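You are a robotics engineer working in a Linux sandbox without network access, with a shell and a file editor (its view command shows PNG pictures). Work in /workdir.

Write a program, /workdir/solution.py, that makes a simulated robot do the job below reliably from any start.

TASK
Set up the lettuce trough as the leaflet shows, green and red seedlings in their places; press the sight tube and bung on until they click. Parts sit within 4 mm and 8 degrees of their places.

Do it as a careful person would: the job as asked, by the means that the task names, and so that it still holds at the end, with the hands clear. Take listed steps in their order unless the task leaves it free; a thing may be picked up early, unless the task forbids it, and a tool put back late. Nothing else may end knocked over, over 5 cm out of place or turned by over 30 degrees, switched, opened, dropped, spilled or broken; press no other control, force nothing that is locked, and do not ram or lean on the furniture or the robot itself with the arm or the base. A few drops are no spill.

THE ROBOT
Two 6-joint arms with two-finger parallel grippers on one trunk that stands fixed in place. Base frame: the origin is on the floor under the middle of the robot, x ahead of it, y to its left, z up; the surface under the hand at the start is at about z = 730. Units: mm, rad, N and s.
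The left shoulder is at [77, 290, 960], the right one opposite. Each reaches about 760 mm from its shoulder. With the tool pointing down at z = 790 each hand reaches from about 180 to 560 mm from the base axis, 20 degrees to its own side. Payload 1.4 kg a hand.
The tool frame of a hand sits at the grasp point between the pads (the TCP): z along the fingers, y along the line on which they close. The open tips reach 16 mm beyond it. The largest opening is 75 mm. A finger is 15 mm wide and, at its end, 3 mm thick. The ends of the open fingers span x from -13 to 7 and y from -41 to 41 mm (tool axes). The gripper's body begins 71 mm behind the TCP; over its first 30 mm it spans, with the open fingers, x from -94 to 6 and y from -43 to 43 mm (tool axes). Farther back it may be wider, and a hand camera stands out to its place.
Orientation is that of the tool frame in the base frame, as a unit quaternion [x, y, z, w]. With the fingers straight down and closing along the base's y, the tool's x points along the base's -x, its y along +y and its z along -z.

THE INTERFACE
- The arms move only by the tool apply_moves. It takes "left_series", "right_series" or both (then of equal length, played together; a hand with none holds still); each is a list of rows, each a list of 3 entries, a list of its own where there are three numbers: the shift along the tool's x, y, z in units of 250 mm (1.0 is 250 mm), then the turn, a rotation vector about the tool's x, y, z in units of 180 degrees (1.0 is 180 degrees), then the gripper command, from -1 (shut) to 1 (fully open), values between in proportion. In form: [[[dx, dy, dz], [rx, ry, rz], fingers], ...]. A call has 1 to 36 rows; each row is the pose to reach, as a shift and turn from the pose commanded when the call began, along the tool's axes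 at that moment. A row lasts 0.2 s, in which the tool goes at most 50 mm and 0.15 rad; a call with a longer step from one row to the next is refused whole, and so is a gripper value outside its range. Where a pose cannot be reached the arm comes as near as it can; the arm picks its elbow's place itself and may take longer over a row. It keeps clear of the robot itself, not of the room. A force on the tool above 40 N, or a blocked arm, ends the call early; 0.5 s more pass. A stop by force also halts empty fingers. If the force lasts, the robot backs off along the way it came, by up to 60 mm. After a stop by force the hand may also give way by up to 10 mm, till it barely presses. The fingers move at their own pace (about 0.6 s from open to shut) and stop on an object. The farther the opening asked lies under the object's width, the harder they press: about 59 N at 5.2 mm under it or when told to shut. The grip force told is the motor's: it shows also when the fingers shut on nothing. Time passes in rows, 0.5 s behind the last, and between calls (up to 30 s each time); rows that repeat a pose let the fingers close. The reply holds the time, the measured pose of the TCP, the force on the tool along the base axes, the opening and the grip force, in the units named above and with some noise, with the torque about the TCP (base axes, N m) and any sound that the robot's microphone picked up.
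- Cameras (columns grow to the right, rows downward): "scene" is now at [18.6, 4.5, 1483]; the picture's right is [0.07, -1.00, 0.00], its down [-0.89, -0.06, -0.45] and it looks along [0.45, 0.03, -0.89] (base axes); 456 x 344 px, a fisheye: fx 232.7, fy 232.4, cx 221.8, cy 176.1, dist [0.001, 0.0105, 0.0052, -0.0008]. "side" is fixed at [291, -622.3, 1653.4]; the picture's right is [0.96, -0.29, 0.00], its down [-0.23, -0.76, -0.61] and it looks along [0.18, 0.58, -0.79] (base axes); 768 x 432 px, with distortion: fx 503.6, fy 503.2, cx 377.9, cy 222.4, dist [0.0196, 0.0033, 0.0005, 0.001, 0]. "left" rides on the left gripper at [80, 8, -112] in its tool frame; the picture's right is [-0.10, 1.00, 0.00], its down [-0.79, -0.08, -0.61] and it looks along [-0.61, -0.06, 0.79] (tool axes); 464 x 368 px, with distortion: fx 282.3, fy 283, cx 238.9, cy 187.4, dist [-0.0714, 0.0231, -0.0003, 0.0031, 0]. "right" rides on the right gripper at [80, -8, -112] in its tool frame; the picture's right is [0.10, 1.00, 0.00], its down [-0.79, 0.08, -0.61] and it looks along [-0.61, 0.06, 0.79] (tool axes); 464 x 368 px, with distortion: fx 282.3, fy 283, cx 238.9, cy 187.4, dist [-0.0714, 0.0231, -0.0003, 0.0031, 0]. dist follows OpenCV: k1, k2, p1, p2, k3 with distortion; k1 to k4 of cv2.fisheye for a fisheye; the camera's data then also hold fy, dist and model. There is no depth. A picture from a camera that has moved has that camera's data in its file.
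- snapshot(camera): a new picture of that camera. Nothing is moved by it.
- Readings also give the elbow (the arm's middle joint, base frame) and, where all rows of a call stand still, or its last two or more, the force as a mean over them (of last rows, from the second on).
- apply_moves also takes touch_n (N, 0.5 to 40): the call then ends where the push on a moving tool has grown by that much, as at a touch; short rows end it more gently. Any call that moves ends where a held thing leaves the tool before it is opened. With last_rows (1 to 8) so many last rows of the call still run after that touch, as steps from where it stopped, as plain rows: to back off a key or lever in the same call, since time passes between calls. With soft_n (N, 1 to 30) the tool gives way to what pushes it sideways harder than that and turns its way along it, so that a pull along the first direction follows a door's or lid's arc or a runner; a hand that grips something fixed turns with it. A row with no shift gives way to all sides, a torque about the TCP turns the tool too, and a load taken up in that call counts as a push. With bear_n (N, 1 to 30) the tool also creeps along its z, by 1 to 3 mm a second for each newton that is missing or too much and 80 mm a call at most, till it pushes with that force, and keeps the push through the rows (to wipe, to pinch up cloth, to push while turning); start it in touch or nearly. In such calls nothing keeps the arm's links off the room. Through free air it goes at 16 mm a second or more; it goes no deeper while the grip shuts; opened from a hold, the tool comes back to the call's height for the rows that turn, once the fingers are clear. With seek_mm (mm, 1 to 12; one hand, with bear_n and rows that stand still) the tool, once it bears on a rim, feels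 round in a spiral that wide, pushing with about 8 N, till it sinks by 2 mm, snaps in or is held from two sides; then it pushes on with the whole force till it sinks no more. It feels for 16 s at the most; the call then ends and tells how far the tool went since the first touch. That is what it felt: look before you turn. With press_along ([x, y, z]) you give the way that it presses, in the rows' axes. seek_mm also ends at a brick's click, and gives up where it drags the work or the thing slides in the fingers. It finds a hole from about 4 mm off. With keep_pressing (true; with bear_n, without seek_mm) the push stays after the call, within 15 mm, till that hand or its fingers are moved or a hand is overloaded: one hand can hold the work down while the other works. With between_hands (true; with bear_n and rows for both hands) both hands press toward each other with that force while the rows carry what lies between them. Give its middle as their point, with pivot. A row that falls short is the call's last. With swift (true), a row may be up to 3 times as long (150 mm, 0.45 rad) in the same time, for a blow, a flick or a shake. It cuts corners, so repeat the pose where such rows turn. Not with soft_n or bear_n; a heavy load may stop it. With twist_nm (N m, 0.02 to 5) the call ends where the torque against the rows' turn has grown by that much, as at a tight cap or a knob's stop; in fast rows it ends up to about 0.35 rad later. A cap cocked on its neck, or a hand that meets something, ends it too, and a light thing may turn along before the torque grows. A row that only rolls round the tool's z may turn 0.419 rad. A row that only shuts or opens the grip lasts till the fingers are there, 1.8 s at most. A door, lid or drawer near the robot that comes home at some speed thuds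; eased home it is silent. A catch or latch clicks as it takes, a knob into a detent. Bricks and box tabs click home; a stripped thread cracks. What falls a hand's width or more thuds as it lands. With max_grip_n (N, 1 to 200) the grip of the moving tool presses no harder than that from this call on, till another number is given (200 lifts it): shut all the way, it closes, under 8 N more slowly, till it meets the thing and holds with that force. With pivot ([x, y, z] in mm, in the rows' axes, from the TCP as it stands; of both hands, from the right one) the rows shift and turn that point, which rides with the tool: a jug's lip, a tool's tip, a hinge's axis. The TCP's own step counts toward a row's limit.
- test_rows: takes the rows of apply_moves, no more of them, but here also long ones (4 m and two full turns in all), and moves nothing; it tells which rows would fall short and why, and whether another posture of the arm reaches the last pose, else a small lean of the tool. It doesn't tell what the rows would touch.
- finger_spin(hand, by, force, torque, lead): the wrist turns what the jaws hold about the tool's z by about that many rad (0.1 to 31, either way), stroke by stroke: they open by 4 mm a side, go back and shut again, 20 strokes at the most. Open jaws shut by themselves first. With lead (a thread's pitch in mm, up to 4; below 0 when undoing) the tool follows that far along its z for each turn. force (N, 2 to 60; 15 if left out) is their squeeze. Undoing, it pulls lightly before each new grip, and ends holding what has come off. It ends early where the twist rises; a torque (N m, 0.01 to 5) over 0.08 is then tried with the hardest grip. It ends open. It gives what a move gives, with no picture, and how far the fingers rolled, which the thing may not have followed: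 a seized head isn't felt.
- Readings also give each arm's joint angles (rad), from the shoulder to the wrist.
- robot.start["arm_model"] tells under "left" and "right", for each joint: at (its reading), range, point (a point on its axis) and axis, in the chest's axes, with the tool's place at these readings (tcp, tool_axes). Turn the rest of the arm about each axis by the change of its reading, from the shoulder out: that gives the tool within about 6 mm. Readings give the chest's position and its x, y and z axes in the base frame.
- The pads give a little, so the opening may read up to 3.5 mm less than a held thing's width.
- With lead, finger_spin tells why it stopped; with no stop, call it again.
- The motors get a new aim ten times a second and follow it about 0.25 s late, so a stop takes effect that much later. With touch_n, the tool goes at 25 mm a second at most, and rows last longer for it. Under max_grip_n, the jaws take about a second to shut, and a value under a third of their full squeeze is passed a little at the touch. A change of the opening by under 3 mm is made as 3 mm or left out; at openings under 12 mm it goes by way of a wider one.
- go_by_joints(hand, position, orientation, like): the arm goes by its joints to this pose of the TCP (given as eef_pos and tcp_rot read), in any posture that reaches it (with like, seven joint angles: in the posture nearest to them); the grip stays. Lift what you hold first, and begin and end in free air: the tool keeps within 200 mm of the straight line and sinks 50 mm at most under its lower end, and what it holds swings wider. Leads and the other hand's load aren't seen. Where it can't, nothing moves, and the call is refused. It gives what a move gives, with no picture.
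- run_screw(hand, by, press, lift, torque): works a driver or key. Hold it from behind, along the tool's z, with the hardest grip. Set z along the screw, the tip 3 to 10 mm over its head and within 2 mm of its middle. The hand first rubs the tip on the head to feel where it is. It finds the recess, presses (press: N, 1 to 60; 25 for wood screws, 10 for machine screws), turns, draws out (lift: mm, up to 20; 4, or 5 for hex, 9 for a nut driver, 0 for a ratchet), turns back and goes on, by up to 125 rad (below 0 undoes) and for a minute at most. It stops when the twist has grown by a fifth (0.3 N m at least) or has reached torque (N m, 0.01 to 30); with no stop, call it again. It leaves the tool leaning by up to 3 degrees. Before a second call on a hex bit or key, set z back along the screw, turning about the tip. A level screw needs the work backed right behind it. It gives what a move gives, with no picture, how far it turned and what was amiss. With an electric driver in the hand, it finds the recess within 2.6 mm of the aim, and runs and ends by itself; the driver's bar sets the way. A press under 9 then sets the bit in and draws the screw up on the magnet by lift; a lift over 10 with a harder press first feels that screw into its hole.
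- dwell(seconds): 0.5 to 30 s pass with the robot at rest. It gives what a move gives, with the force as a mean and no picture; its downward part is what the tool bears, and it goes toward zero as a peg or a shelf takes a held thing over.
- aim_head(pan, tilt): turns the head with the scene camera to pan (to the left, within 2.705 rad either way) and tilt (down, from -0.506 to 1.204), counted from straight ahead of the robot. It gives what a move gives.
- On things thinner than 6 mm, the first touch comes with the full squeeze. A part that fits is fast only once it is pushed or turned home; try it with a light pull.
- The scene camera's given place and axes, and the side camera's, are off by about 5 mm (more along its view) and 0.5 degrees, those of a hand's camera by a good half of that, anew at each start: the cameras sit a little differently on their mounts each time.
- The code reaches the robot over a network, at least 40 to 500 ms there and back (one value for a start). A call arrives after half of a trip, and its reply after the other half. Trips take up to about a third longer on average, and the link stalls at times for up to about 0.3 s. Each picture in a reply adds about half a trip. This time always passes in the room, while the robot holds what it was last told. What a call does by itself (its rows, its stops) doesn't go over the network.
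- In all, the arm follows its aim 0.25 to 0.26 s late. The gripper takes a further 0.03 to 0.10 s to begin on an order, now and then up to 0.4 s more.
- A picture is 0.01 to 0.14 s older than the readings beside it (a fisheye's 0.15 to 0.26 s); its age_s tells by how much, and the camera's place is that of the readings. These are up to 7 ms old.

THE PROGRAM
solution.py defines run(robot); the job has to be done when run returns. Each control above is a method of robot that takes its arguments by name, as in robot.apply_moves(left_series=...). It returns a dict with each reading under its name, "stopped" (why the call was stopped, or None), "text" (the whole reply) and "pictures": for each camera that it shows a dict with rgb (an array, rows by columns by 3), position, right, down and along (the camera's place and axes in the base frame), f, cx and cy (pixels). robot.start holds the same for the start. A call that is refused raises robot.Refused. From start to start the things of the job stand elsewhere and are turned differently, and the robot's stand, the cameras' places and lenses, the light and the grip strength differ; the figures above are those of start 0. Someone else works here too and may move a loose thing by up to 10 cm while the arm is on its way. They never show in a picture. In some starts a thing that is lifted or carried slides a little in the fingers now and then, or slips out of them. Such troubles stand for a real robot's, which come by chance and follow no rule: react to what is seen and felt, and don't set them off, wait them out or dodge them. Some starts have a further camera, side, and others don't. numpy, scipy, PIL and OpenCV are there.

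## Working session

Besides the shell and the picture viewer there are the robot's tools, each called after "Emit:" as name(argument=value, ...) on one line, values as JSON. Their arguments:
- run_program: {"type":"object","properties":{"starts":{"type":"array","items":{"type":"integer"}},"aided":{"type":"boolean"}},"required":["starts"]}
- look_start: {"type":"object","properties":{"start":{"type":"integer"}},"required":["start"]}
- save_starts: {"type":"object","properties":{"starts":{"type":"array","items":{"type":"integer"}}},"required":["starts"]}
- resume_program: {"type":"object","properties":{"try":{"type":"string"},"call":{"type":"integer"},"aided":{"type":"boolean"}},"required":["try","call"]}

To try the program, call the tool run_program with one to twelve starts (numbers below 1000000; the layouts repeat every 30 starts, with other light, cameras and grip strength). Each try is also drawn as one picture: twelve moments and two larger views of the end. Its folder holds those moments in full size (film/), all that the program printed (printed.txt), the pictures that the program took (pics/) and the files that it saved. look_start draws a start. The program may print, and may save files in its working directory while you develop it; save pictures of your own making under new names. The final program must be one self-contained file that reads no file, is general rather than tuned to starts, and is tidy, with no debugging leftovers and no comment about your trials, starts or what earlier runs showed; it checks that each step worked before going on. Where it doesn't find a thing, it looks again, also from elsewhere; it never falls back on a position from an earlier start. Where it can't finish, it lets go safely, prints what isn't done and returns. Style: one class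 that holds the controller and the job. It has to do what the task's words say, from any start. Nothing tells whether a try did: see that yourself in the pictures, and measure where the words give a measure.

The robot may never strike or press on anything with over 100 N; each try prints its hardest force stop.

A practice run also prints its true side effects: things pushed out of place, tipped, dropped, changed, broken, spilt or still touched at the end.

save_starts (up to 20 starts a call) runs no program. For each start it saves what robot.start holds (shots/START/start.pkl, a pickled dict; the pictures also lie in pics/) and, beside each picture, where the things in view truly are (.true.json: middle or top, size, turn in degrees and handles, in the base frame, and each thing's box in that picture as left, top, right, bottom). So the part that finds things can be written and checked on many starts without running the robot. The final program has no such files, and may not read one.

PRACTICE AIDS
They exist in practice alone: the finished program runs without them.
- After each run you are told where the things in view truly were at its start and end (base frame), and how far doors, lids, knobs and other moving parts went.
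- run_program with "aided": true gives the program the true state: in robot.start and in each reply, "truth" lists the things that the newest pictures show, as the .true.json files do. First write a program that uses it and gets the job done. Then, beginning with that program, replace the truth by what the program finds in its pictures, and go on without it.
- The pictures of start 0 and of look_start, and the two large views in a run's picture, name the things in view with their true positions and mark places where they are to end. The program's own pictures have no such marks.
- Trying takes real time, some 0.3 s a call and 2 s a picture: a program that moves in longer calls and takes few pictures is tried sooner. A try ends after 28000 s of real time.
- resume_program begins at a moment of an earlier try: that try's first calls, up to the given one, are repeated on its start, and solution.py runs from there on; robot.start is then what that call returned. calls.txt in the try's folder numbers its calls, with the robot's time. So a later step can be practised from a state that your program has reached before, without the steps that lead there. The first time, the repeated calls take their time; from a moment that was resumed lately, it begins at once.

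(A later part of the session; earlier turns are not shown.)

View /tmp/m_side.png

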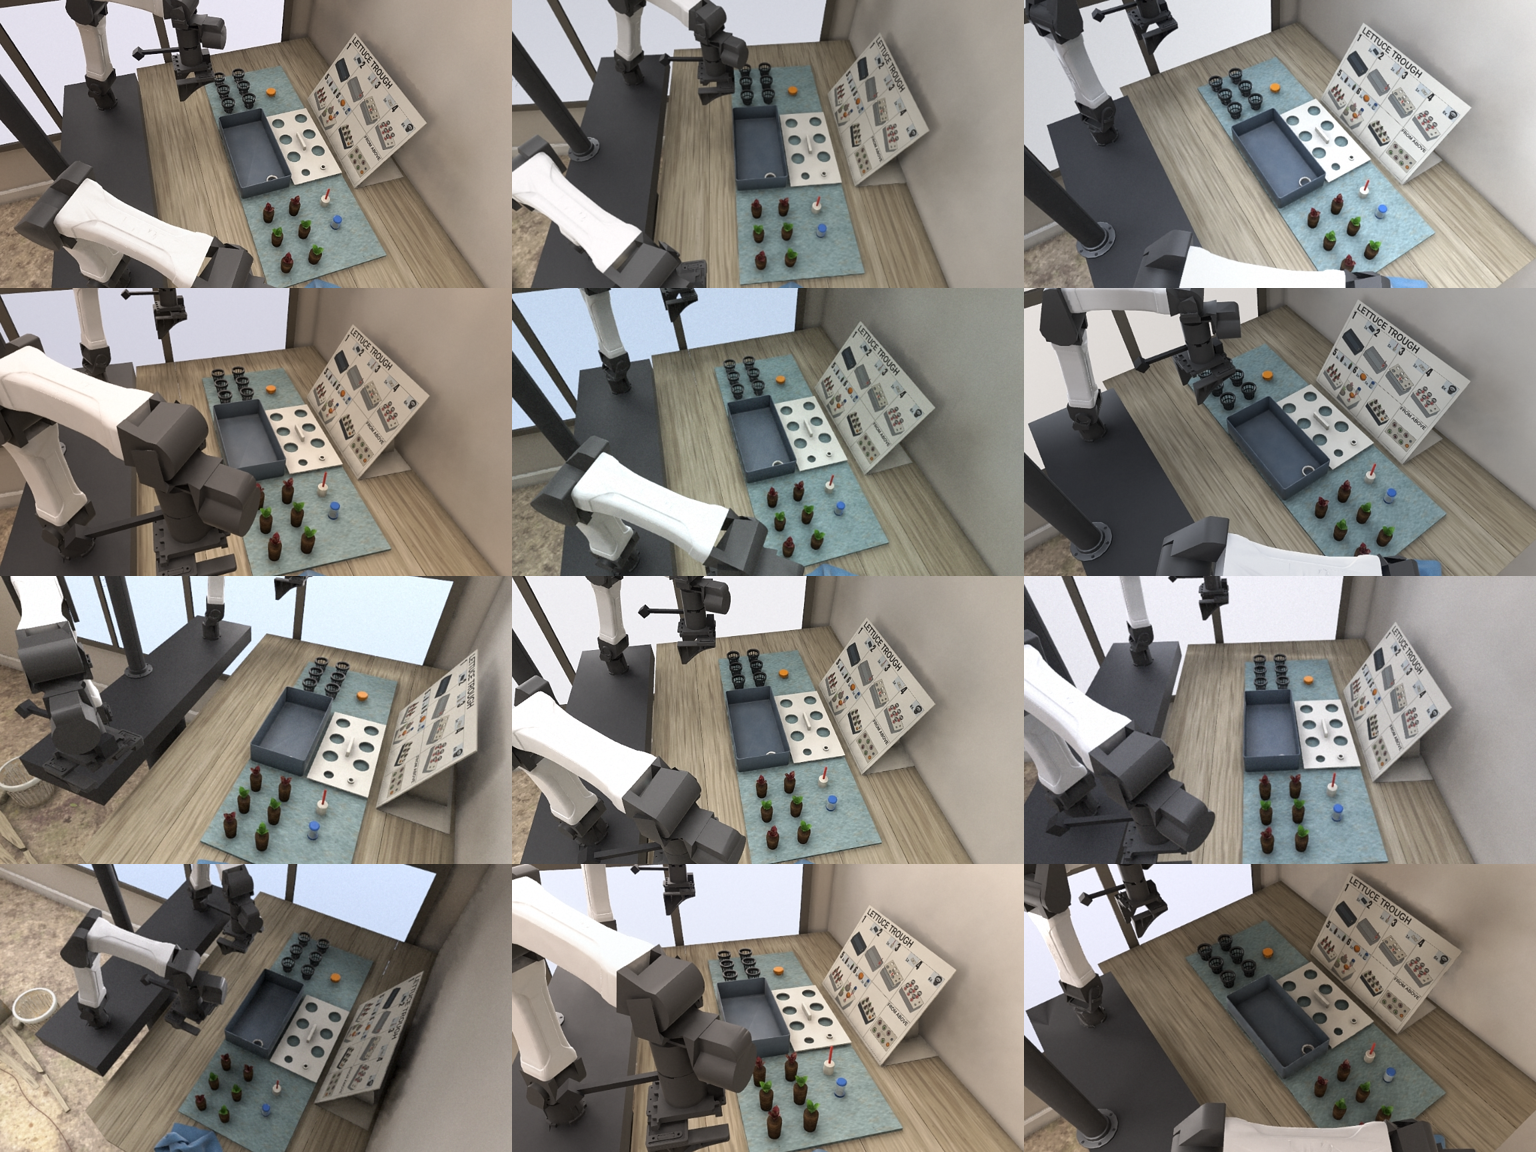

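View /tmp/m_scene.png

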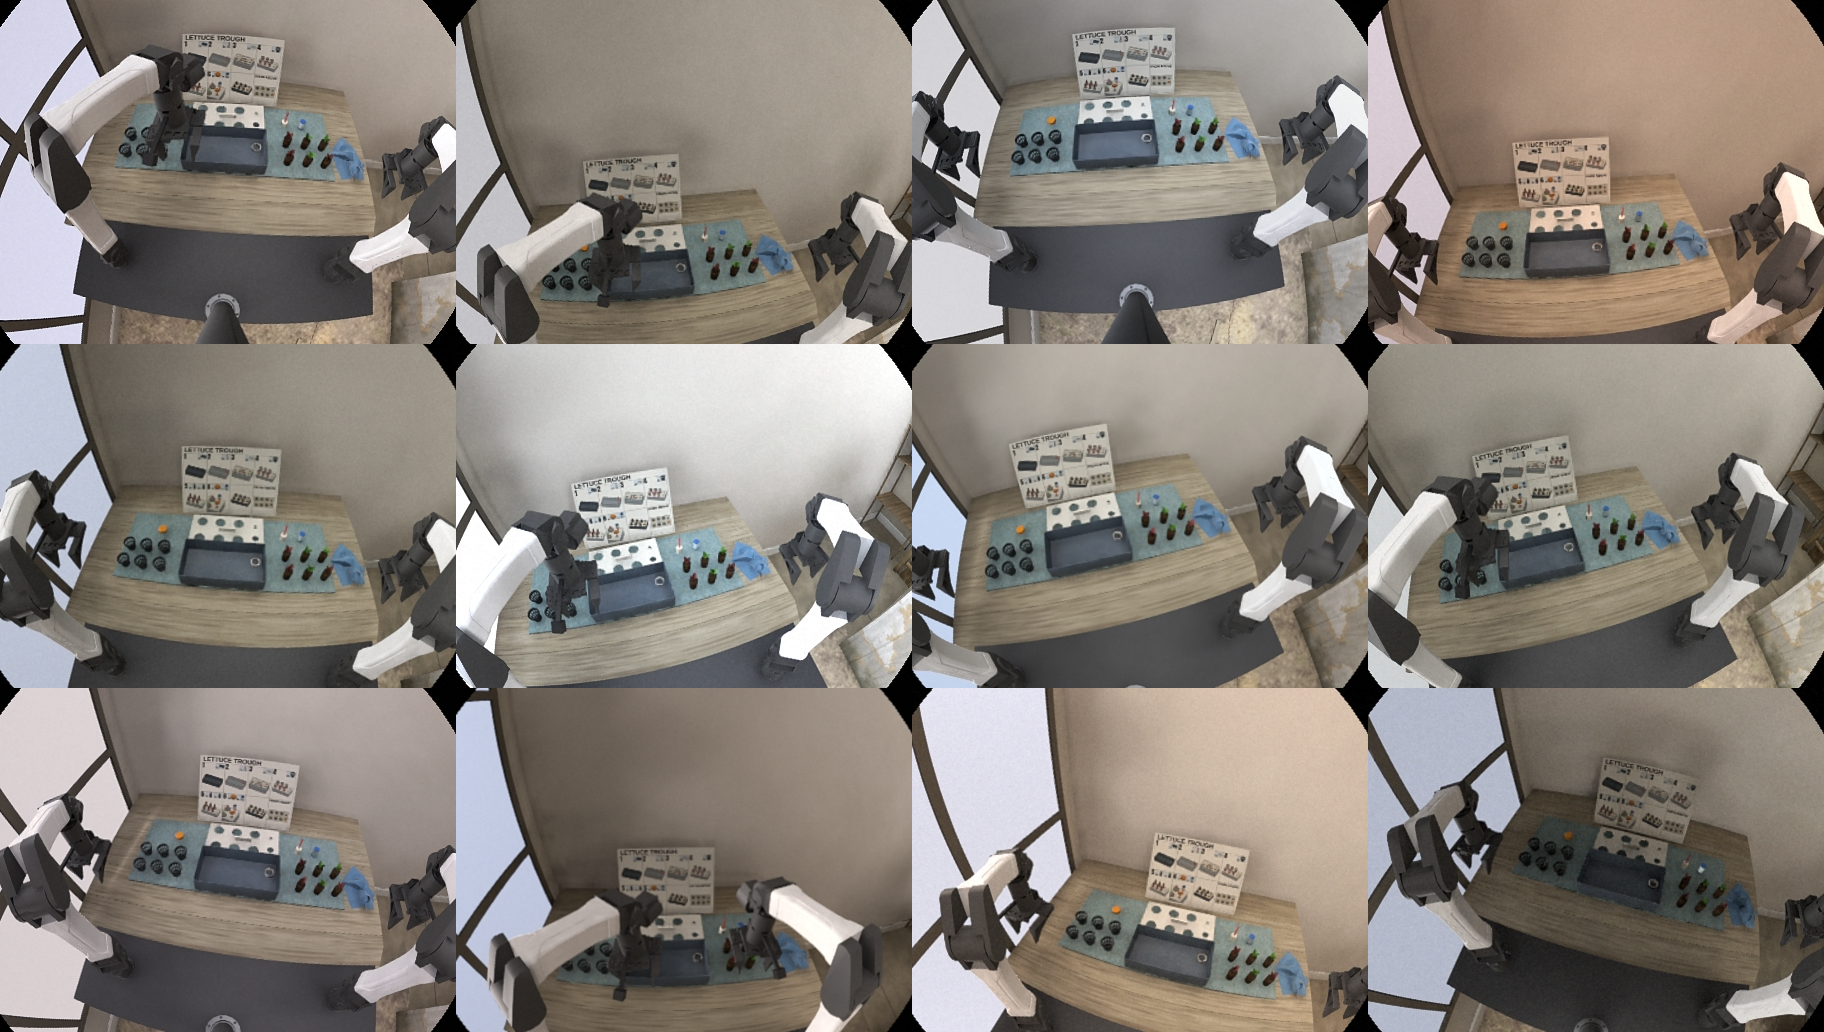

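```bash
mkdir -p /workdir/dev && cd /workdir/dev && cat > kin.py <<'E'
import numpy as np, pickle
from scipy.spatial.transform import Rotation as Rot
J=[0,1,3,4,5,6]
def rv(v): return Rot.from_rotvec(v).as_matrix()
class Arm:
    def __init__(s,start,side):
        m=start['arm_model'][side]
        A=np.array(start['chest axes']).T; c=np.array(start['chest position'])
        s.at=np.array(m['at'])[J]; s.rng=np.array(m['range'])[J]
        s.pt=np.array(m['point'])[J]@A.T+c; s.ax=np.array(m['axis'])[J]@A.T
        s.ax/=np.linalg.norm(s.ax,axis=1)[:,None]
        s.p0=A@np.array(m['tcp'])+c; s.R0=Rot.from_matrix(A@np.array(m['tool_axes']).T).as_matrix()
    def fk(s,q,full=False):
        R=np.eye(3);t=np.zeros(3);P=[];X=[]
        for i in range(6):
            P.append(R@s.pt[i]+t);X.append(R@s.ax[i])
            Ri=rv(s.ax[i]*(q[i]-s.at[i]))
            t=t+R@(s.pt[i]-Ri@s.pt[i]);R=R@Ri
        p=R@s.p0+t;R=R@s.R0
        return (p,R,np.array(P),np.array(X)) if full else (p,R)
    def ik(s,p,R,q0=None):
        q=s.at.copy() if q0 is None else np.array(q0,float)
        for it in range(100):
            pp,RR,P,X=s.fk(q,True)
            e=np.r_[p-pp,200*Rot.from_matrix(R@RR.T).as_rotvec()]
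            if np.abs(e).max()<0.05:break
            Jm=np.vstack([np.cross(X,pp-P).T,200*X.T])
            dq=np.linalg.solve(Jm.T@Jm+np.eye(6)*25,Jm.T@e)
            dq*=min(1,0.3/np.abs(dq).max())
            q=np.clip(q+dq,s.rng[:,0],s.rng[:,1])
        return q,np.linalg.norm(e)
DOWN=np.diag([-1.,1,-1])
def ori(yaw=0,tilt=0,roll=0):
    # yaw about base z, tilt forward (fingers point forward), roll about tool z ; degrees
    return rv([0,0,np.radians(yaw)])@rv([0,-np.radians(tilt),0])@DOWN@rv([0,0,np.radians(roll)])
if __name__=='__main__':
    st=pickle.load(open('/workdir/shots/0/start.pkl','rb'))
    np.set_printoptions(precision=2,suppress=True,linewidth=150)
    L=Arm(st,'left');R=Arm(st,'right')
    for name,A,p,yaws in [('float',R,[645,-205,815],[0,10]),('tube',R,[645,-280,775],[0]),('seed',R,[545,-355,770],[0]),('seed',R,[545,-205,770],[0]),('bung',L,[645,265,750],[0]),('cup',L,[545,415,780],[0]),('lidL',L,[662,30,765],[0,-24,-90]),('lidR',R,[662,30,765],[0,29,90]),('hole far L',L,[525,-20,850],[0,-35]),('hole far R',R,[525,140,850],[0,43]),('hole near R',R,[455,140,850],[0,43])]:
        for y in yaws:
            for t in range(0,60,5):
                q,e=A.ik(np.array(p,float),ori(y,t))
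                if e<0.5:
                    print(name,'yaw',y,'min tilt',t,q);break
            else: print(name,y,'no')
E
python3 kin.py
```

```text
float yaw 0 min tilt 30 [0.17 1.15 0.76 0.72 1.66 0.15]
float yaw 10 min tilt 30 [ 0.16  1.14  0.77  0.71  1.56 -0.01]
tube yaw 0 min tilt 25 [0.04 1.28 0.63 0.8  1.59 0.03]
seed yaw 0 min tilt 0 [-0.1   1.39  0.4   1.34  1.57 -0.1 ]
seed yaw 0 min tilt 5 [0.18 1.22 0.75 1.09 1.59 0.18]
bung yaw 0 min tilt 25 [0.06 1.32 0.65 0.74 1.6  0.06]
cup yaw 0 min tilt 5 [-0.22  1.24  0.66  1.16  1.55 -0.22]
lidL yaw 0 min tilt 45 [0.48 1.44 0.46 0.51 1.9  0.35]
lidL yaw -24 min tilt 45 [0.42 1.32 0.72 0.31 1.57 0.  ]
lidL -90 no
lidR yaw 0 min tilt 55 [0.59 1.55 0.36 0.37 2.05 0.37]
lidR yaw 29 min tilt 50 [ 0.5   1.44  0.53  0.3   1.57 -0.  ]
lidR 90 no
hole far L yaw 0 min tilt 25 [0.63 1.17 0.55 1.07 1.82 0.59]
hole far L yaw -35 min tilt 25 [ 0.6   1.06  0.76  0.89  1.57 -0.01]
hole far R yaw 0 min tilt 50 [0.88 1.34 0.36 0.79 2.2  0.66]
hole far R yaw 43 min tilt 40 [0.76 1.22 0.55 0.67 1.58 0.01]
hole near R yaw 0 min tilt 40 [0.94 1.14 0.66 0.88 2.12 0.81]
hole near R yaw 43 min tilt 30 [0.85 1.12 0.67 0.83 1.62 0.08]
```

```bash
cd /workdir/dev && cat > cam.py <<'E'
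import numpy as np, cv2, json, pickle
from PIL import Image
def load(path):
    d=json.load(open(path[:-4]+'.json'))
    for k in ('position','right','down','along','dist'):
        if k in d: d[k]=np.array(d[k],float)
    d['rgb']=np.array(Image.open(path).convert('RGB'))
    return d
def camR(p):
    R=np.array([p['right'],p['down'],p['along']]).T
    u,_,vt=np.linalg.svd(R);return u@vt
def projc(p,Xc):
    x=Xc[...,0]/Xc[...,2];y=Xc[...,1]/Xc[...,2];d=p['dist']
    r2=x*x+y*y
    if p['model']=='fisheye':
        r=np.sqrt(r2)+1e-12;th=np.arctan(r);t2=th*th
        s=th*(1+t2*(d[0]+t2*(d[1]+t2*(d[2]+t2*d[3]))))/r
        xd,yd=x*s,y*s
    else:
        s=1+r2*(d[0]+r2*(d[1]+r2*d[4]))
        xd=x*s+2*d[2]*x*y+d[3]*(r2+2*x*x);yd=y*s+d[2]*(r2+2*y*y)+2*d[3]*x*y
    return np.stack([p['f']*xd+p['cx'],p['fy']*yd+p['cy']],-1)
def proj(p,X,R=None,t=None):
    R=camR(p) if R is None else R;t=p['position'] if t is None else t
    return projc(p,(np.asarray(X,float)-t)@R)
def rayc(p,uv):
    uv=np.asarray(uv,float).reshape(-1,1,2)
    K=np.array([[p['f'],0,p['cx']],[0,p['fy'],p['cy']],[0,0,1]])
    n=cv2.fisheye.undistortPoints(uv,K,p['dist']) if p['model']=='fisheye' else cv2.undistortPointsIter(uv,K,p['dist'],None,None,(3,30,1e-9))
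    n=n.reshape(-1,2);r=np.c_[n,np.ones(len(n))]
    return r/np.linalg.norm(r,axis=1)[:,None]
def ray(p,uv): return rayc(p,uv)@camR(p).T
def onz(p,uv,z):
    r=ray(p,uv);return p['position']+r*((z-p['position'][2])/r[:,2])[:,None]
def tri(obs):
    A=np.zeros((3,3));b=np.zeros(3)
    for p,uv in obs:
        r=ray(p,uv)[0];M=np.eye(3)-np.outer(r,r);A+=M;b+=M@p['position']
    return np.linalg.solve(A,b)
def rectify(p,o,ex,ey,w,h,s=1.0,R=None,t=None):
    u,v=np.meshgrid(np.arange(int(w*s))/s,np.arange(int(h*s))/s)
    X=np.array(o)+u[...,None]*np.array(ex)+v[...,None]*np.array(ey)
    m=proj(p,X,R,t).astype(np.float32)
    return cv2.remap(p['rgb'],m[...,0],m[...,1],cv2.INTER_CUBIC)
E
python3 -c "
from cam import *
a=load('/workdir/shots/0/pics/000_side.png');b=load('/workdir/shots/0/pics/000_scene.png')
for u,v in [((532,50),(182,34)),((639,183),(284,40)),((533,282),(277,105))]:
    print(tri([(a,u),(b,v)]))
print(onz(a,[(406,137)],750),onz(a,[(407,268),(484,250),(458,258),(417,185),(451,177),(440,235),(476,226)],745))
print(onz(a,[(407,268)],780))
"
```

```text
[ 912.01385814  230.04011668 1000.80973388]
[ 894.86872344 -190.06032587 1006.67286993]
[ 762.78401774 -193.12087767  745.62858159]
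[[647.47624468 292.85670978 750.        ]] [[519.55994727 -86.83066441 745.        ]
 [695.4576041  -91.90774828 745.        ]
 [633.16040643 -94.81231569 745.        ]
 [620.0452279  130.39714472 745.        ]
 [708.43664863 130.79097418 745.        ]
 [618.51181479 -25.9272992  745.        ]
 [705.58746495 -26.08735433 745.        ]]
[[ 510.75369655 -107.46191358  780.        ]]
```

```bash
cd /workdir && cat > solution.py <<'E'
import sys, os, time
sys.path.insert(0,'/workdir/dev')
import numpy as np
from scipy.spatial.transform import Rotation as Rot
DOWN=np.diag([-1.,1,-1])
def rv(v): return Rot.from_rotvec(v).as_matrix()
def ori(yaw=0,tilt=0,roll=0):
    return rv([0,0,np.radians(yaw)])@rv([0,-np.radians(tilt),0])@DOWN@rv([0,0,np.radians(roll)])
def run(robot):
    print(os.getcwd())
    try:
        import kin; print('import ok')
    except Exception as e: print(e)
    print([a for a in dir(robot) if not a.startswith('_')])
    def go(h,p,R,cam=True):
        t=time.time()
        try:
            r=robot.go_by_joints(hand=h,position=list(map(float,p)),orientation=Rot.from_matrix(R).as_quat().tolist())
        except robot.Refused as e:
            print('refused',p,e);return
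        print(p,r['text'],time.time()-t)
        if cam:
            t=time.time();r=robot.snapshot(camera=h);print(r['text'],list(r),time.time()-t)
    robot.aim_head(pan=0.0,tilt=0.85)
    go('left',[272,450,1000],ori(),False)
    robot.snapshot(camera='scene')
    go('left',[620,150,1020],ori(-10,35))
    go('left',[720,170,980],ori(0,50))
    go('left',[720,150,880],ori(-5,55))
    go('left',[700,60,870],ori(-10,60))
    go('left',[272,450,1000],ori(),False)
    go('right',[620,-130,1020],ori(10,35))
    go('right',[720,-130,980],ori(0,50))
    go('right',[720,-130,880],ori(0,55))
    go('right',[700,-60,870],ori(10,60))
    r=robot.apply_moves(right_series=[[[0,0,-0.1],[0,0,0],1]]*3)
    print(r['text'],list(r['pictures']))
E
```

```text
(no output)
```

Emit:
run_program(starts=[2])

```text
start 2: the program ran to its end; ended at 15 s after 17 calls; force stops 0; side effects: none; picture: runs/004_start2/film.png
truly, at the start (base frame, mm): lettuce trough middle [480.0, 43.0, 773.0], turned -90.0 degrees; level float middle [638.0, -192.0, 783.0], turned -90.0 degrees; trough lid middle [654.0, 43.0, 755.0], turned -90.0 degrees; net cup middle [456.0, 277.0, 761.0], turned -90.0 degrees; green lettuce seedling middle [458.0, -268.0, 777.0], turned -90.0 degrees; net cup middle [456.0, 352.0, 761.0], turned -90.0 degrees; red lettuce seedling middle [458.0, -193.0, 777.0], turned -40.0 degrees; net cup middle [456.0, 427.0, 761.0], turned -90.0 degrees; green lettuce seedling middle [538.0, -267.0, 777.0], turned 10.0 degrees; net cup middle [536.0, 278.0, 761.0], turned -90.0 degrees; red lettuce seedling middle [459.0, -343.0, 777.0], turned 60.0 degrees; net cup middle [536.0, 353.0, 761.0], turned -90.0 degrees; green lettuce seedling middle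 [539.0, -342.0, 777.0], turned 110.0 degrees; net cup middle [536.0, 428.0, 761.0], turned -90.0 degrees; red lettuce seedling middle [538.0, -192.0, 777.0], turned 160.0 degrees; sight tube middle [638.0, -267.0, 762.0], turned -90.0 degrees
truly, at the end (base frame, mm): lettuce trough middle [480.0, 43.0, 773.0], turned -90.0 degrees; level float middle [638.0, -192.0, 783.0], turned -90.0 degrees; trough lid middle [654.0, 43.0, 755.0], turned -90.0 degrees; net cup middle [456.0, 277.0, 761.0], turned -90.0 degrees; green lettuce seedling middle [458.0, -268.0, 777.0], turned -90.0 degrees; net cup middle [456.0, 352.0, 761.0], turned -90.0 degrees; red lettuce seedling middle [458.0, -193.0, 777.0], turned -40.0 degrees; net cup middle [456.0, 427.0, 761.0], turned -90.0 degrees; green lettuce seedling middle [538.0, -267.0, 777.0], turned 10.0 degrees; net cup middle [536.0, 278.0, 761.0], turned -90.0 degrees; red lettuce seedling middle [459.0, -343.0, 777.0], turned 60.0 degrees; net cup middle [536.0, 353.0, 761.0], turned -90.0 degrees; green lettuce seedling middle [539.0, -342.0, 777.0], turned 110.0 degrees; net cup middle [536.0, 428.0, 761.0], turned -90.0 degrees; red lettuce seedling middle [538.0, -192.0, 777.0], turned 160.0 degrees; sight tube middle [638.0, -267.0, 762.0], turned -90.0 degrees
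t_force: [1.1, -0.4, 0.9]
left_ft_torque: [0.02, -0.05, 0.01]
left_gripper_width: 75.1
left_grasp_force: 0.1
left_joint angles: [-0.527, 0.103, 0.0, 1.635, 1.395, 1.578, -0.522]
left_elbow: [101.1, 323.9, 1222.9]
right_eef_pos: [696.4, -110.8, 864.5]
right_tcp_rot: [-0.047, 0.905, 0.003, 0.422]
right_wrist_force: [-6.2, -0.3, -1.7]
right_ft_torque: [-0.14, -0.03, -0.07]
right_gripper_width: 75.1
right_grasp_force: 0.1
right_joint angles: [0.332, 1.148, 0.0, 0.719, 0.421, 1.777, 0.133]
right_elbow: [307.1, -215.0, 1068.1]
chest position: [-0.1, 0.1, 959.9]
chest axes: [[1.0, 0.0003, 0.0], [-0.0003, 1.0, -0.0001], [0.0, 0.0001, 1.0]]
head pan, tilt: [0.0, 0.848] 1.0903363227844238
taken ['stopped', 'text', 'taken', 'pictures'] 0.610281229019165
[700, -60, 870] time: 12.8
left_eef_pos: [275.4, 452.1, 1000.5]
left_tcp_rot: [-0.002, 1.0, 0.005, 0.002]
left_wrist_force: [1.7, -0.1, 1.1]
left_ft_torque: [0.01, -0.05, -0.01]
left_gripper_width: 75.1
left_grasp_force: 0.0
left_joint angles: [-0.527, 0.103, 0.0, 1.635, 1.395, 1.578, -0.522]
left_elbow: [101.1, 323.9, 1222.9]
right_eef_pos: [687.0, -64.5, 833.6]
right_tcp_rot: [-0.075, 0.886, 0.03, 0.457]
right_wrist_force: [3.5, 2.0, -0.9]
right_ft_torque: [-0.07, -0.05, -0.07]
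right_gripper_width: 75.1
right_grasp_force: 0.1
right_joint angles: [0.401, 1.133, 0.0, 0.927, 0.147, 1.775, 0.129]
right_elbow: [297.9, -199.1, 1072.2]
chest position: [-0.1, -0.1, 959.9]
chest axes: [[1.0, 0.0, 0.0], [0.0, 1.0, -0.0001], [0.0, 0.0001, 1.0]]
head pan, tilt: [0.0, 0.848] 0.8214914798736572
taken ['stopped', 'text', 'taken', 'pictures'] 0.5774540901184082
time: 14.7
left_eef_pos: [275.3, 452.0, 1000.4]
left_tcp_rot: [-0.002, 1.0, 0.005, 0.002]
left_wrist_force: [0.2, 0.8, 0.5]
left_mean force: [1.02, 0.46, 0.59]
left_ft_torque: [0.06, -0.02, 0.0]
left_gripper_width: 75.1
left_grasp_force: 0.1
left_joint angles: [-0.527, 0.103, 0.0, 1.635, 1.395, 1.578, -0.522]
left_elbow: [101.1, 323.9, 1222.9]
right_eef_pos: [677.2, -63.3, 867.0]
right_tcp_rot: [-0.077, 0.87, 0.041, 0.485]
right_wrist_force: [3.6, 1.0, -0.8]
right_mean force: [4.25, 1.69, -0.53]
right_ft_torque: [0.01, 0.01, 0.03]
right_gripper_width: 75.1
right_grasp_force: 0.0
right_joint angles: [0.408, 0.995, 0.0, 1.105, 0.038, 1.772, 0.122]
right_elbow: [282.0, -204.1, 1104.1]
right joints allow a turn about the tool's z of: [1.92, -2.094]
chest position: [-0.1, -0.1, 959.9]
chest axes: [[1.0, 0.0, 0.0], [0.0, 1.0, 0.0], [0.0, 0.0, 1.0]]
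head pan, tilt: [0.0, 0.848] []
```

```bash
cd /workdir/runs/004_start2; ls . pics film; cat calls.txt; head -30 printed.txt; grep -E "^\[|eef_pos|refused" printed.txt
```

```text
.:
calls.txt
film
film.png
pics
printed.txt
solution.py

film:
00_0s.png
01_0s.png
02_3s.png
03_3s.png
04_3s.png
05_9s.png
06_9s.png
07_15s.png
08_15s.png
09_15s.png
10_15s.png
11_15s.png

pics:
000_left.json
000_left.png
000_right.json
000_right.png
000_scene.json
000_scene.png
000_side.json
000_side.png
003_scene.json
003_scene.png
007_left.json
007_left.png
009_left.json
009_left.png
015_right.json
015_right.png
017_right.json
017_right.png
1 1.4 s aim_head
2 2.4 s go_by_joints
3 2.7 s snapshot
4 5.2 s go_by_joints
5 5.5 s snapshot
6 6.7 s go_by_joints
7 7.0 s snapshot
8 8.9 s go_by_joints
9 11.2 s go_by_joints
10 11.5 s snapshot
11 12.8 s go_by_joints
12 13.1 s snapshot
13 14.7 s apply_moves
/workdir/runs/004_start2
import ok
['Refused', 'start']
[272, 450, 1000] time: 2.4
left_eef_pos: [271.5, 451.6, 1003.9]
left_tcp_rot: [-0.002, 1.0, 0.003, 0.0]
left_wrist_force: [1.3, 0.6, 1.3]
left_ft_torque: [-0.04, 0.02, -0.01]
left_gripper_width: 75.1
left_grasp_force: 0.1
left_joint angles: [-0.534, 0.096, 0.0, 1.632, 1.412, 1.574, -0.529]
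left_elbow: [99.0, 323.0, 1223.0]
right_eef_pos: [255.8, -471.8, 998.2]
right_tcp_rot: [0.004, 1.0, -0.003, -0.003]
right_wrist_force: [0.1, 1.3, 0.2]
right_ft_torque: [0.0, 0.04, 0.02]
right_gripper_width: 75.1
right_grasp_force: 0.2
right_joint angles: [-0.618, 0.091, 0.0, 1.66, 1.393, 1.578, -0.609]
right_elbow: [95.9, -325.0, 1223.1]
chest position: [-0.1, -0.1, 959.9]
chest axes: [[1.0, 0.0, 0.0], [0.0, 1.0, 0.0], [0.0, 0.0, 1.0]]
head pan, tilt: [0.0, 0.848] 0.4944446086883545
refused [620, 150, 1020] it found no way there; nothing moved
refused [720, 170, 980] it found no way there; nothing moved
[720, 150, 880] time: 5.2
left_eef_pos: [696.1, 133.5, 863.0]
left_tcp_rot: [0.08, 0.904, -0.026, 0.418]
left_wrist_force: [-5.8, -0.1, -0.8]
left_ft_torque: [0.06, -0.03, 0.0]
['Refused', 'start']
[272, 450, 1000] time: 2.4
left_eef_pos: [271.5, 451.6, 1003.9]
right_eef_pos: [255.8, -471.8, 998.2]
refused [620, 150, 1020] it found no way there; nothing moved
refused [720, 170, 980] it found no way there; nothing moved
[720, 150, 880] time: 5.2
left_eef_pos: [696.1, 133.5, 863.0]
right_eef_pos: [255.7, -471.9, 998.2]
[700, 60, 870] time: 6.7
left_eef_pos: [693.5, 56.1, 869.2]
right_eef_pos: [255.8, -471.8, 998.2]
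[272, 450, 1000] time: 8.9
left_eef_pos: [285.7, 459.2, 1000.4]
right_eef_pos: [255.9, -471.7, 998.2]
refused [620, -130, 1020] it found no way there; nothing moved
refused [720, -130, 980] it found no way there; nothing moved
[720, -130, 880] time: 11.2
left_eef_pos: [275.4, 452.2, 1000.5]
right_eef_pos: [696.4, -110.8, 864.5]
[700, -60, 870] time: 12.8
left_eef_pos: [275.4, 452.1, 1000.5]
right_eef_pos: [687.0, -64.5, 833.6]
left_eef_pos: [275.3, 452.0, 1000.4]
right_eef_pos: [677.2, -63.3, 867.0]
```

View /workdir/runs/004_start2/film.png

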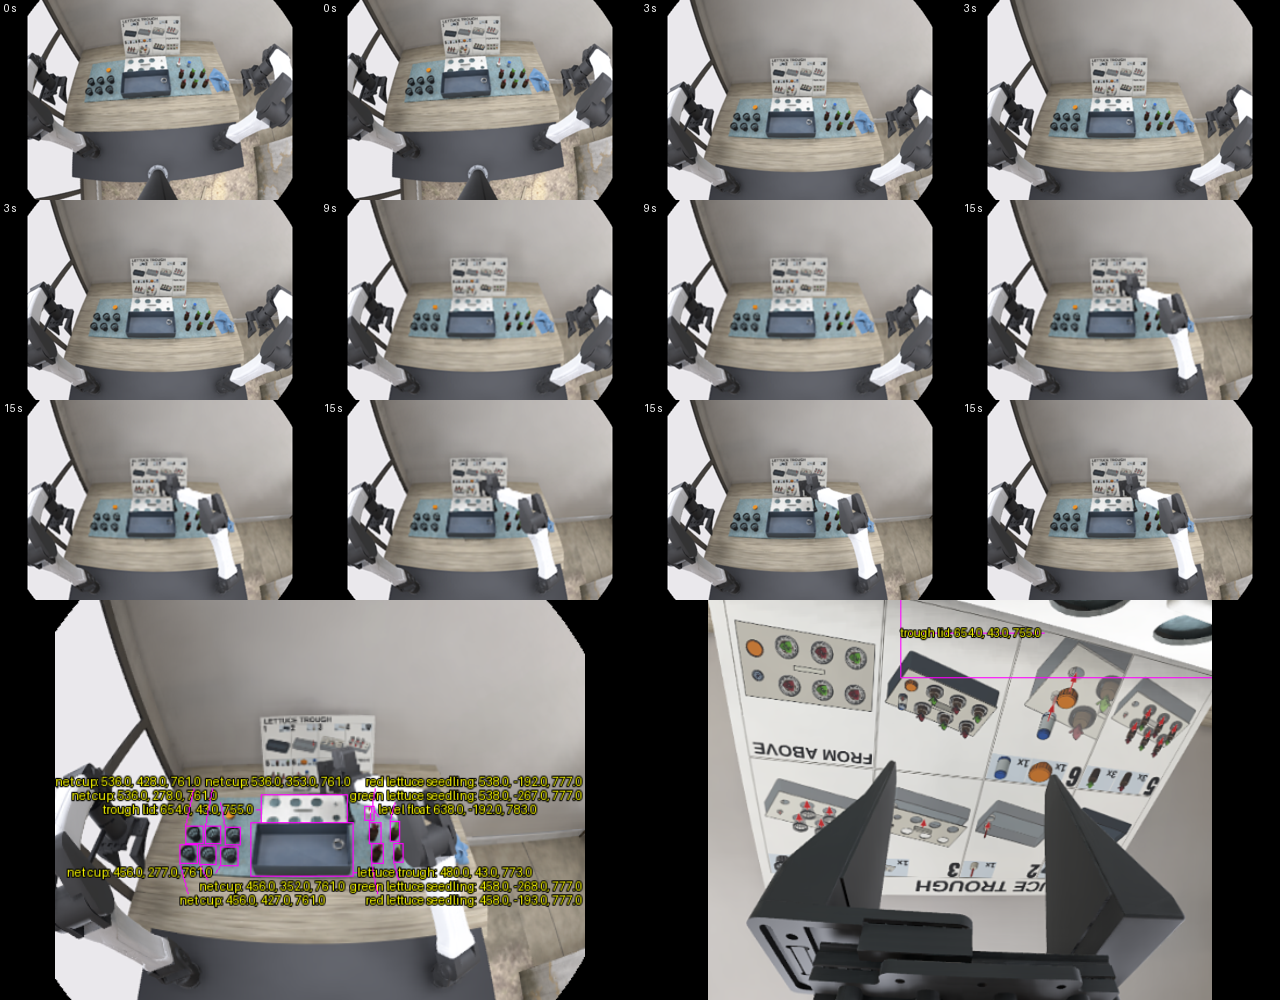

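```bash
cd /workdir/dev; python3 -c "
from cam import *
ims=[]
for n in ['007_left','009_left','015_right','017_right']:
    p=load(f'/workdir/runs/004_start2/pics/{n}.png')
    ims.append(cv2.resize(p['rgb'][::-1,::-1],None,fx=2,fy=2,interpolation=cv2.INTER_CUBIC))
M=np.vstack([np.hstack(ims[:2]),np.hstack(ims[2:])])
Image.fromarray(M).save('/tmp/a.png')
"
```

```text
(no output)
```

View /tmp/a.png

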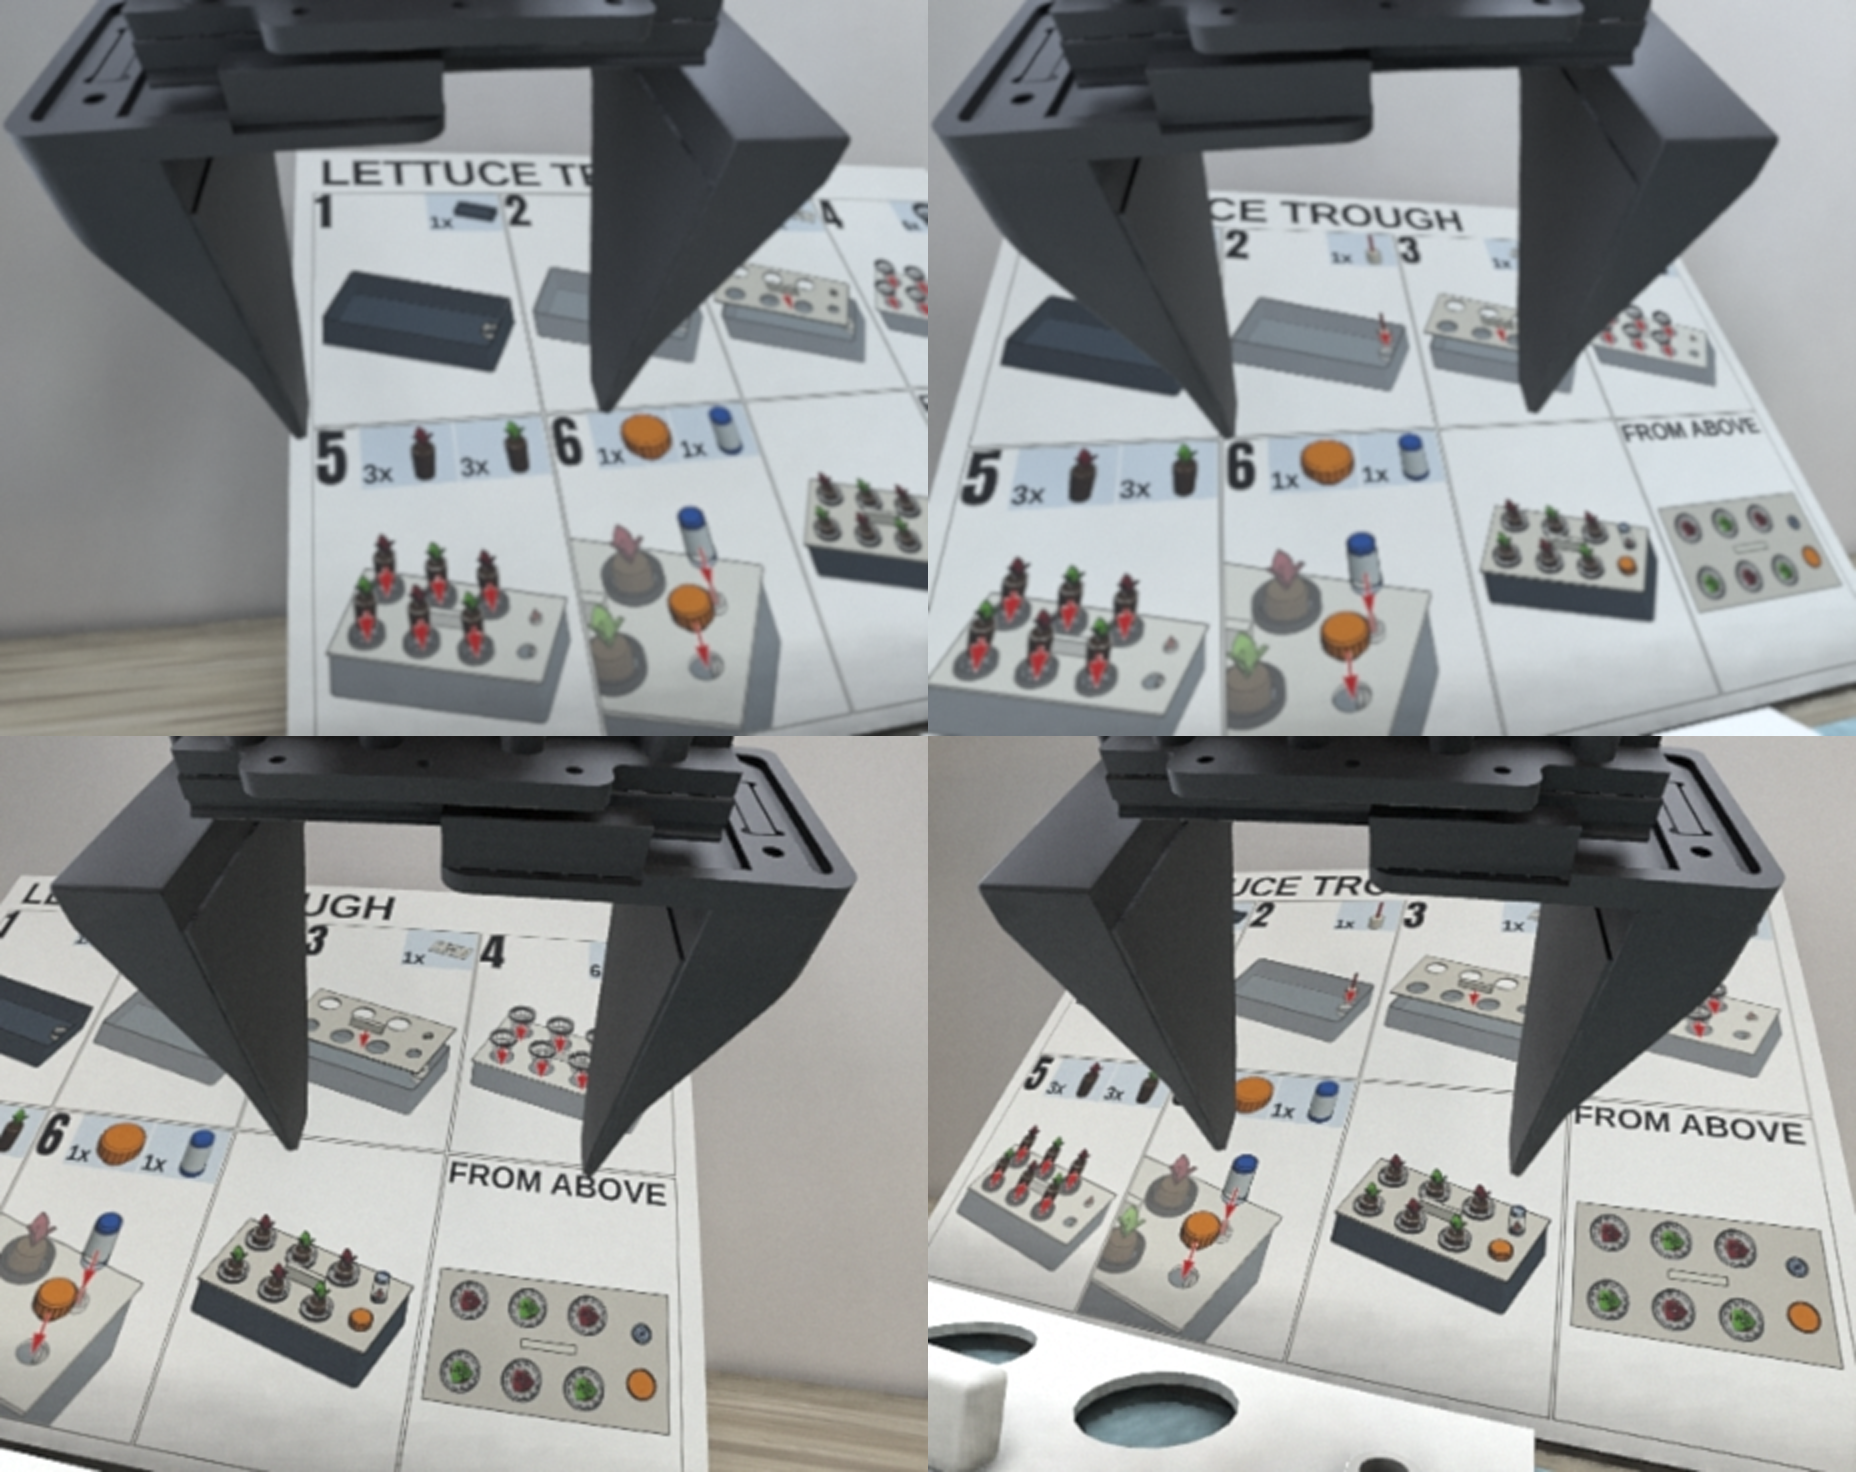

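```bash
cd /workdir && cat > dev/rig.py <<'E'
import numpy as np, pickle, time
from scipy.spatial.transform import Rotation as Rot
from kin import *
class Rig:
    def __init__(s,robot):
        s.robot=robot;s.r=robot.start
        s.arm={h:Arm(robot.start,h) for h in('left','right')}
        s.cmd={h:s.pose(h) for h in s.arm}
        s.grip={h:1.0 for h in s.arm}
        s.log=[];s.pics=[]
        s.start={k:v for k,v in robot.start.items()}
    def pose(s,h): return np.array(s.r[h+'_eef_pos'],float),Rot.from_quat(s.r[h+'_tcp_rot']).as_matrix()
    def q(s,h): return np.array(s.r[h+'_joint angles'])[J]
    def rows(s,h,poses,grip=None,**kw):
        if grip is not None: s.grip[h]=grip
        for i in range(0,len(poses),36):
            p0,R0=s.cmd[h];ch=poses[i:i+36]
            rows=[[(R0.T@(p-p0)/250).tolist(),(Rot.from_matrix(R0.T@R).as_rotvec()/np.pi).tolist(),float(s.grip[h])] for p,R in ch]
            s.r=s.robot.apply_moves(**{h+'_series':rows},**kw)
            s.cmd[h]=ch[-1]
            s.log.append(dict(h=h,poses=ch,kw=kw,grip=s.grip[h],r={k:v for k,v in s.r.items() if k!='pictures'}))
            if s.r['stopped']: print('STOP',s.r['stopped']);break
        return s.r
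    def line(s,a,b,step=40,turn=0.12):
        w=Rot.from_matrix(a[1].T@b[1]).as_rotvec()
        n=max(1,int(np.ceil(max(np.linalg.norm(b[0]-a[0])/step,np.linalg.norm(w)/turn))))
        return [(a[0]+(b[0]-a[0])*k/n,a[1]@rv(w*k/n)) for k in range(1,n+1)]
    def go(s,h,p,R=None,hold=2,step=40,grip=None,**kw):
        b=(np.array(p,float),s.cmd[h][1] if R is None else R)
        q,e=s.arm[h].ik(b[0],b[1],s.q(h))
        if e>1: print('unreachable',h,p,e);return None
        return s.rows(h,s.line(s.cmd[h],b,step)+[b]*hold,grip,**kw)
    def snap(s,c,tag=''):
        p=s.robot.snapshot(camera=c)['pictures'][c]
        s.pics.append(dict(p,cam=c,tag=tag,r={k:v for k,v in s.r.items() if k!='pictures'},cmd=dict(s.cmd)));return p
    def save(s):
        pickle.dump(dict(log=s.log,pics=s.pics,start=s.start),open('data.pkl','wb'))
    def report(s,h,tag=''):
        p,R=s.pose(h);c,C=s.cmd[h];qc,e=s.arm[h].ik(c,C,s.q(h))
        np.set_printoptions(precision=1,suppress=True,linewidth=170)
        print(tag,h,'t',s.r['time'],'cmd',c,'dp',p-c,'dR',np.degrees(Rot.from_matrix(R@C.T).as_rotvec()),'dq(mrad)',(s.q(h)-qc)*1000,'F',s.r[h+'_wrist_force'],'w',s.r[h+'_gripper_width'])
E
cat > solution.py <<'E'
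import sys
sys.path.insert(0,'/workdir/dev')
from rig import *
def run(robot):
    g=Rig(robot)
    robot.aim_head(pan=0.0,tilt=0.95)
    g.snap('scene');g.snap('side')
    V={'right':[([330,-300,950],0,0),([420,-280,920],0,0),([480,-280,900],0,10),([560,-280,890],0,20),([640,-250,880],5,30),([640,-200,870],20,35),([600,-150,880],15,25),([520,-100,900],20,15),([480,-100,860],25,0),([450,-60,900],0,10),([560,-60,870],25,25),([620,-60,850],25,35),([640,-20,840],25,45),([560,-120,860],60,25),([480,-40,920],30,20),([400,-100,950],20,10),([250,-450,980],0,0)],
       'left':[([330,300,950],0,0),([420,340,900],0,0),([470,340,860],0,10),([540,340,860],0,15),([620,300,850],0,25),([660,290,810],0,35),([600,200,880],-15,25),([520,130,900],-20,15),([480,100,860],-25,0),([450,60,900],0,10),([560,80,870],-25,25),([620,80,850],-25,35),([640,45,840],0,50),([560,160,860],-60,25),([480,40,920],-30,20),([400,100,950],-20,10),([270,450,980],0,0)]}
    for h in V:
        for p,y,t in V[h]:
            if g.go(h,p,ori(y,t)) is None: continue
            g.report(h);g.snap(h)
            if t>=35: g.snap('side')
    g.save()
E
```

```text
(no output)
```

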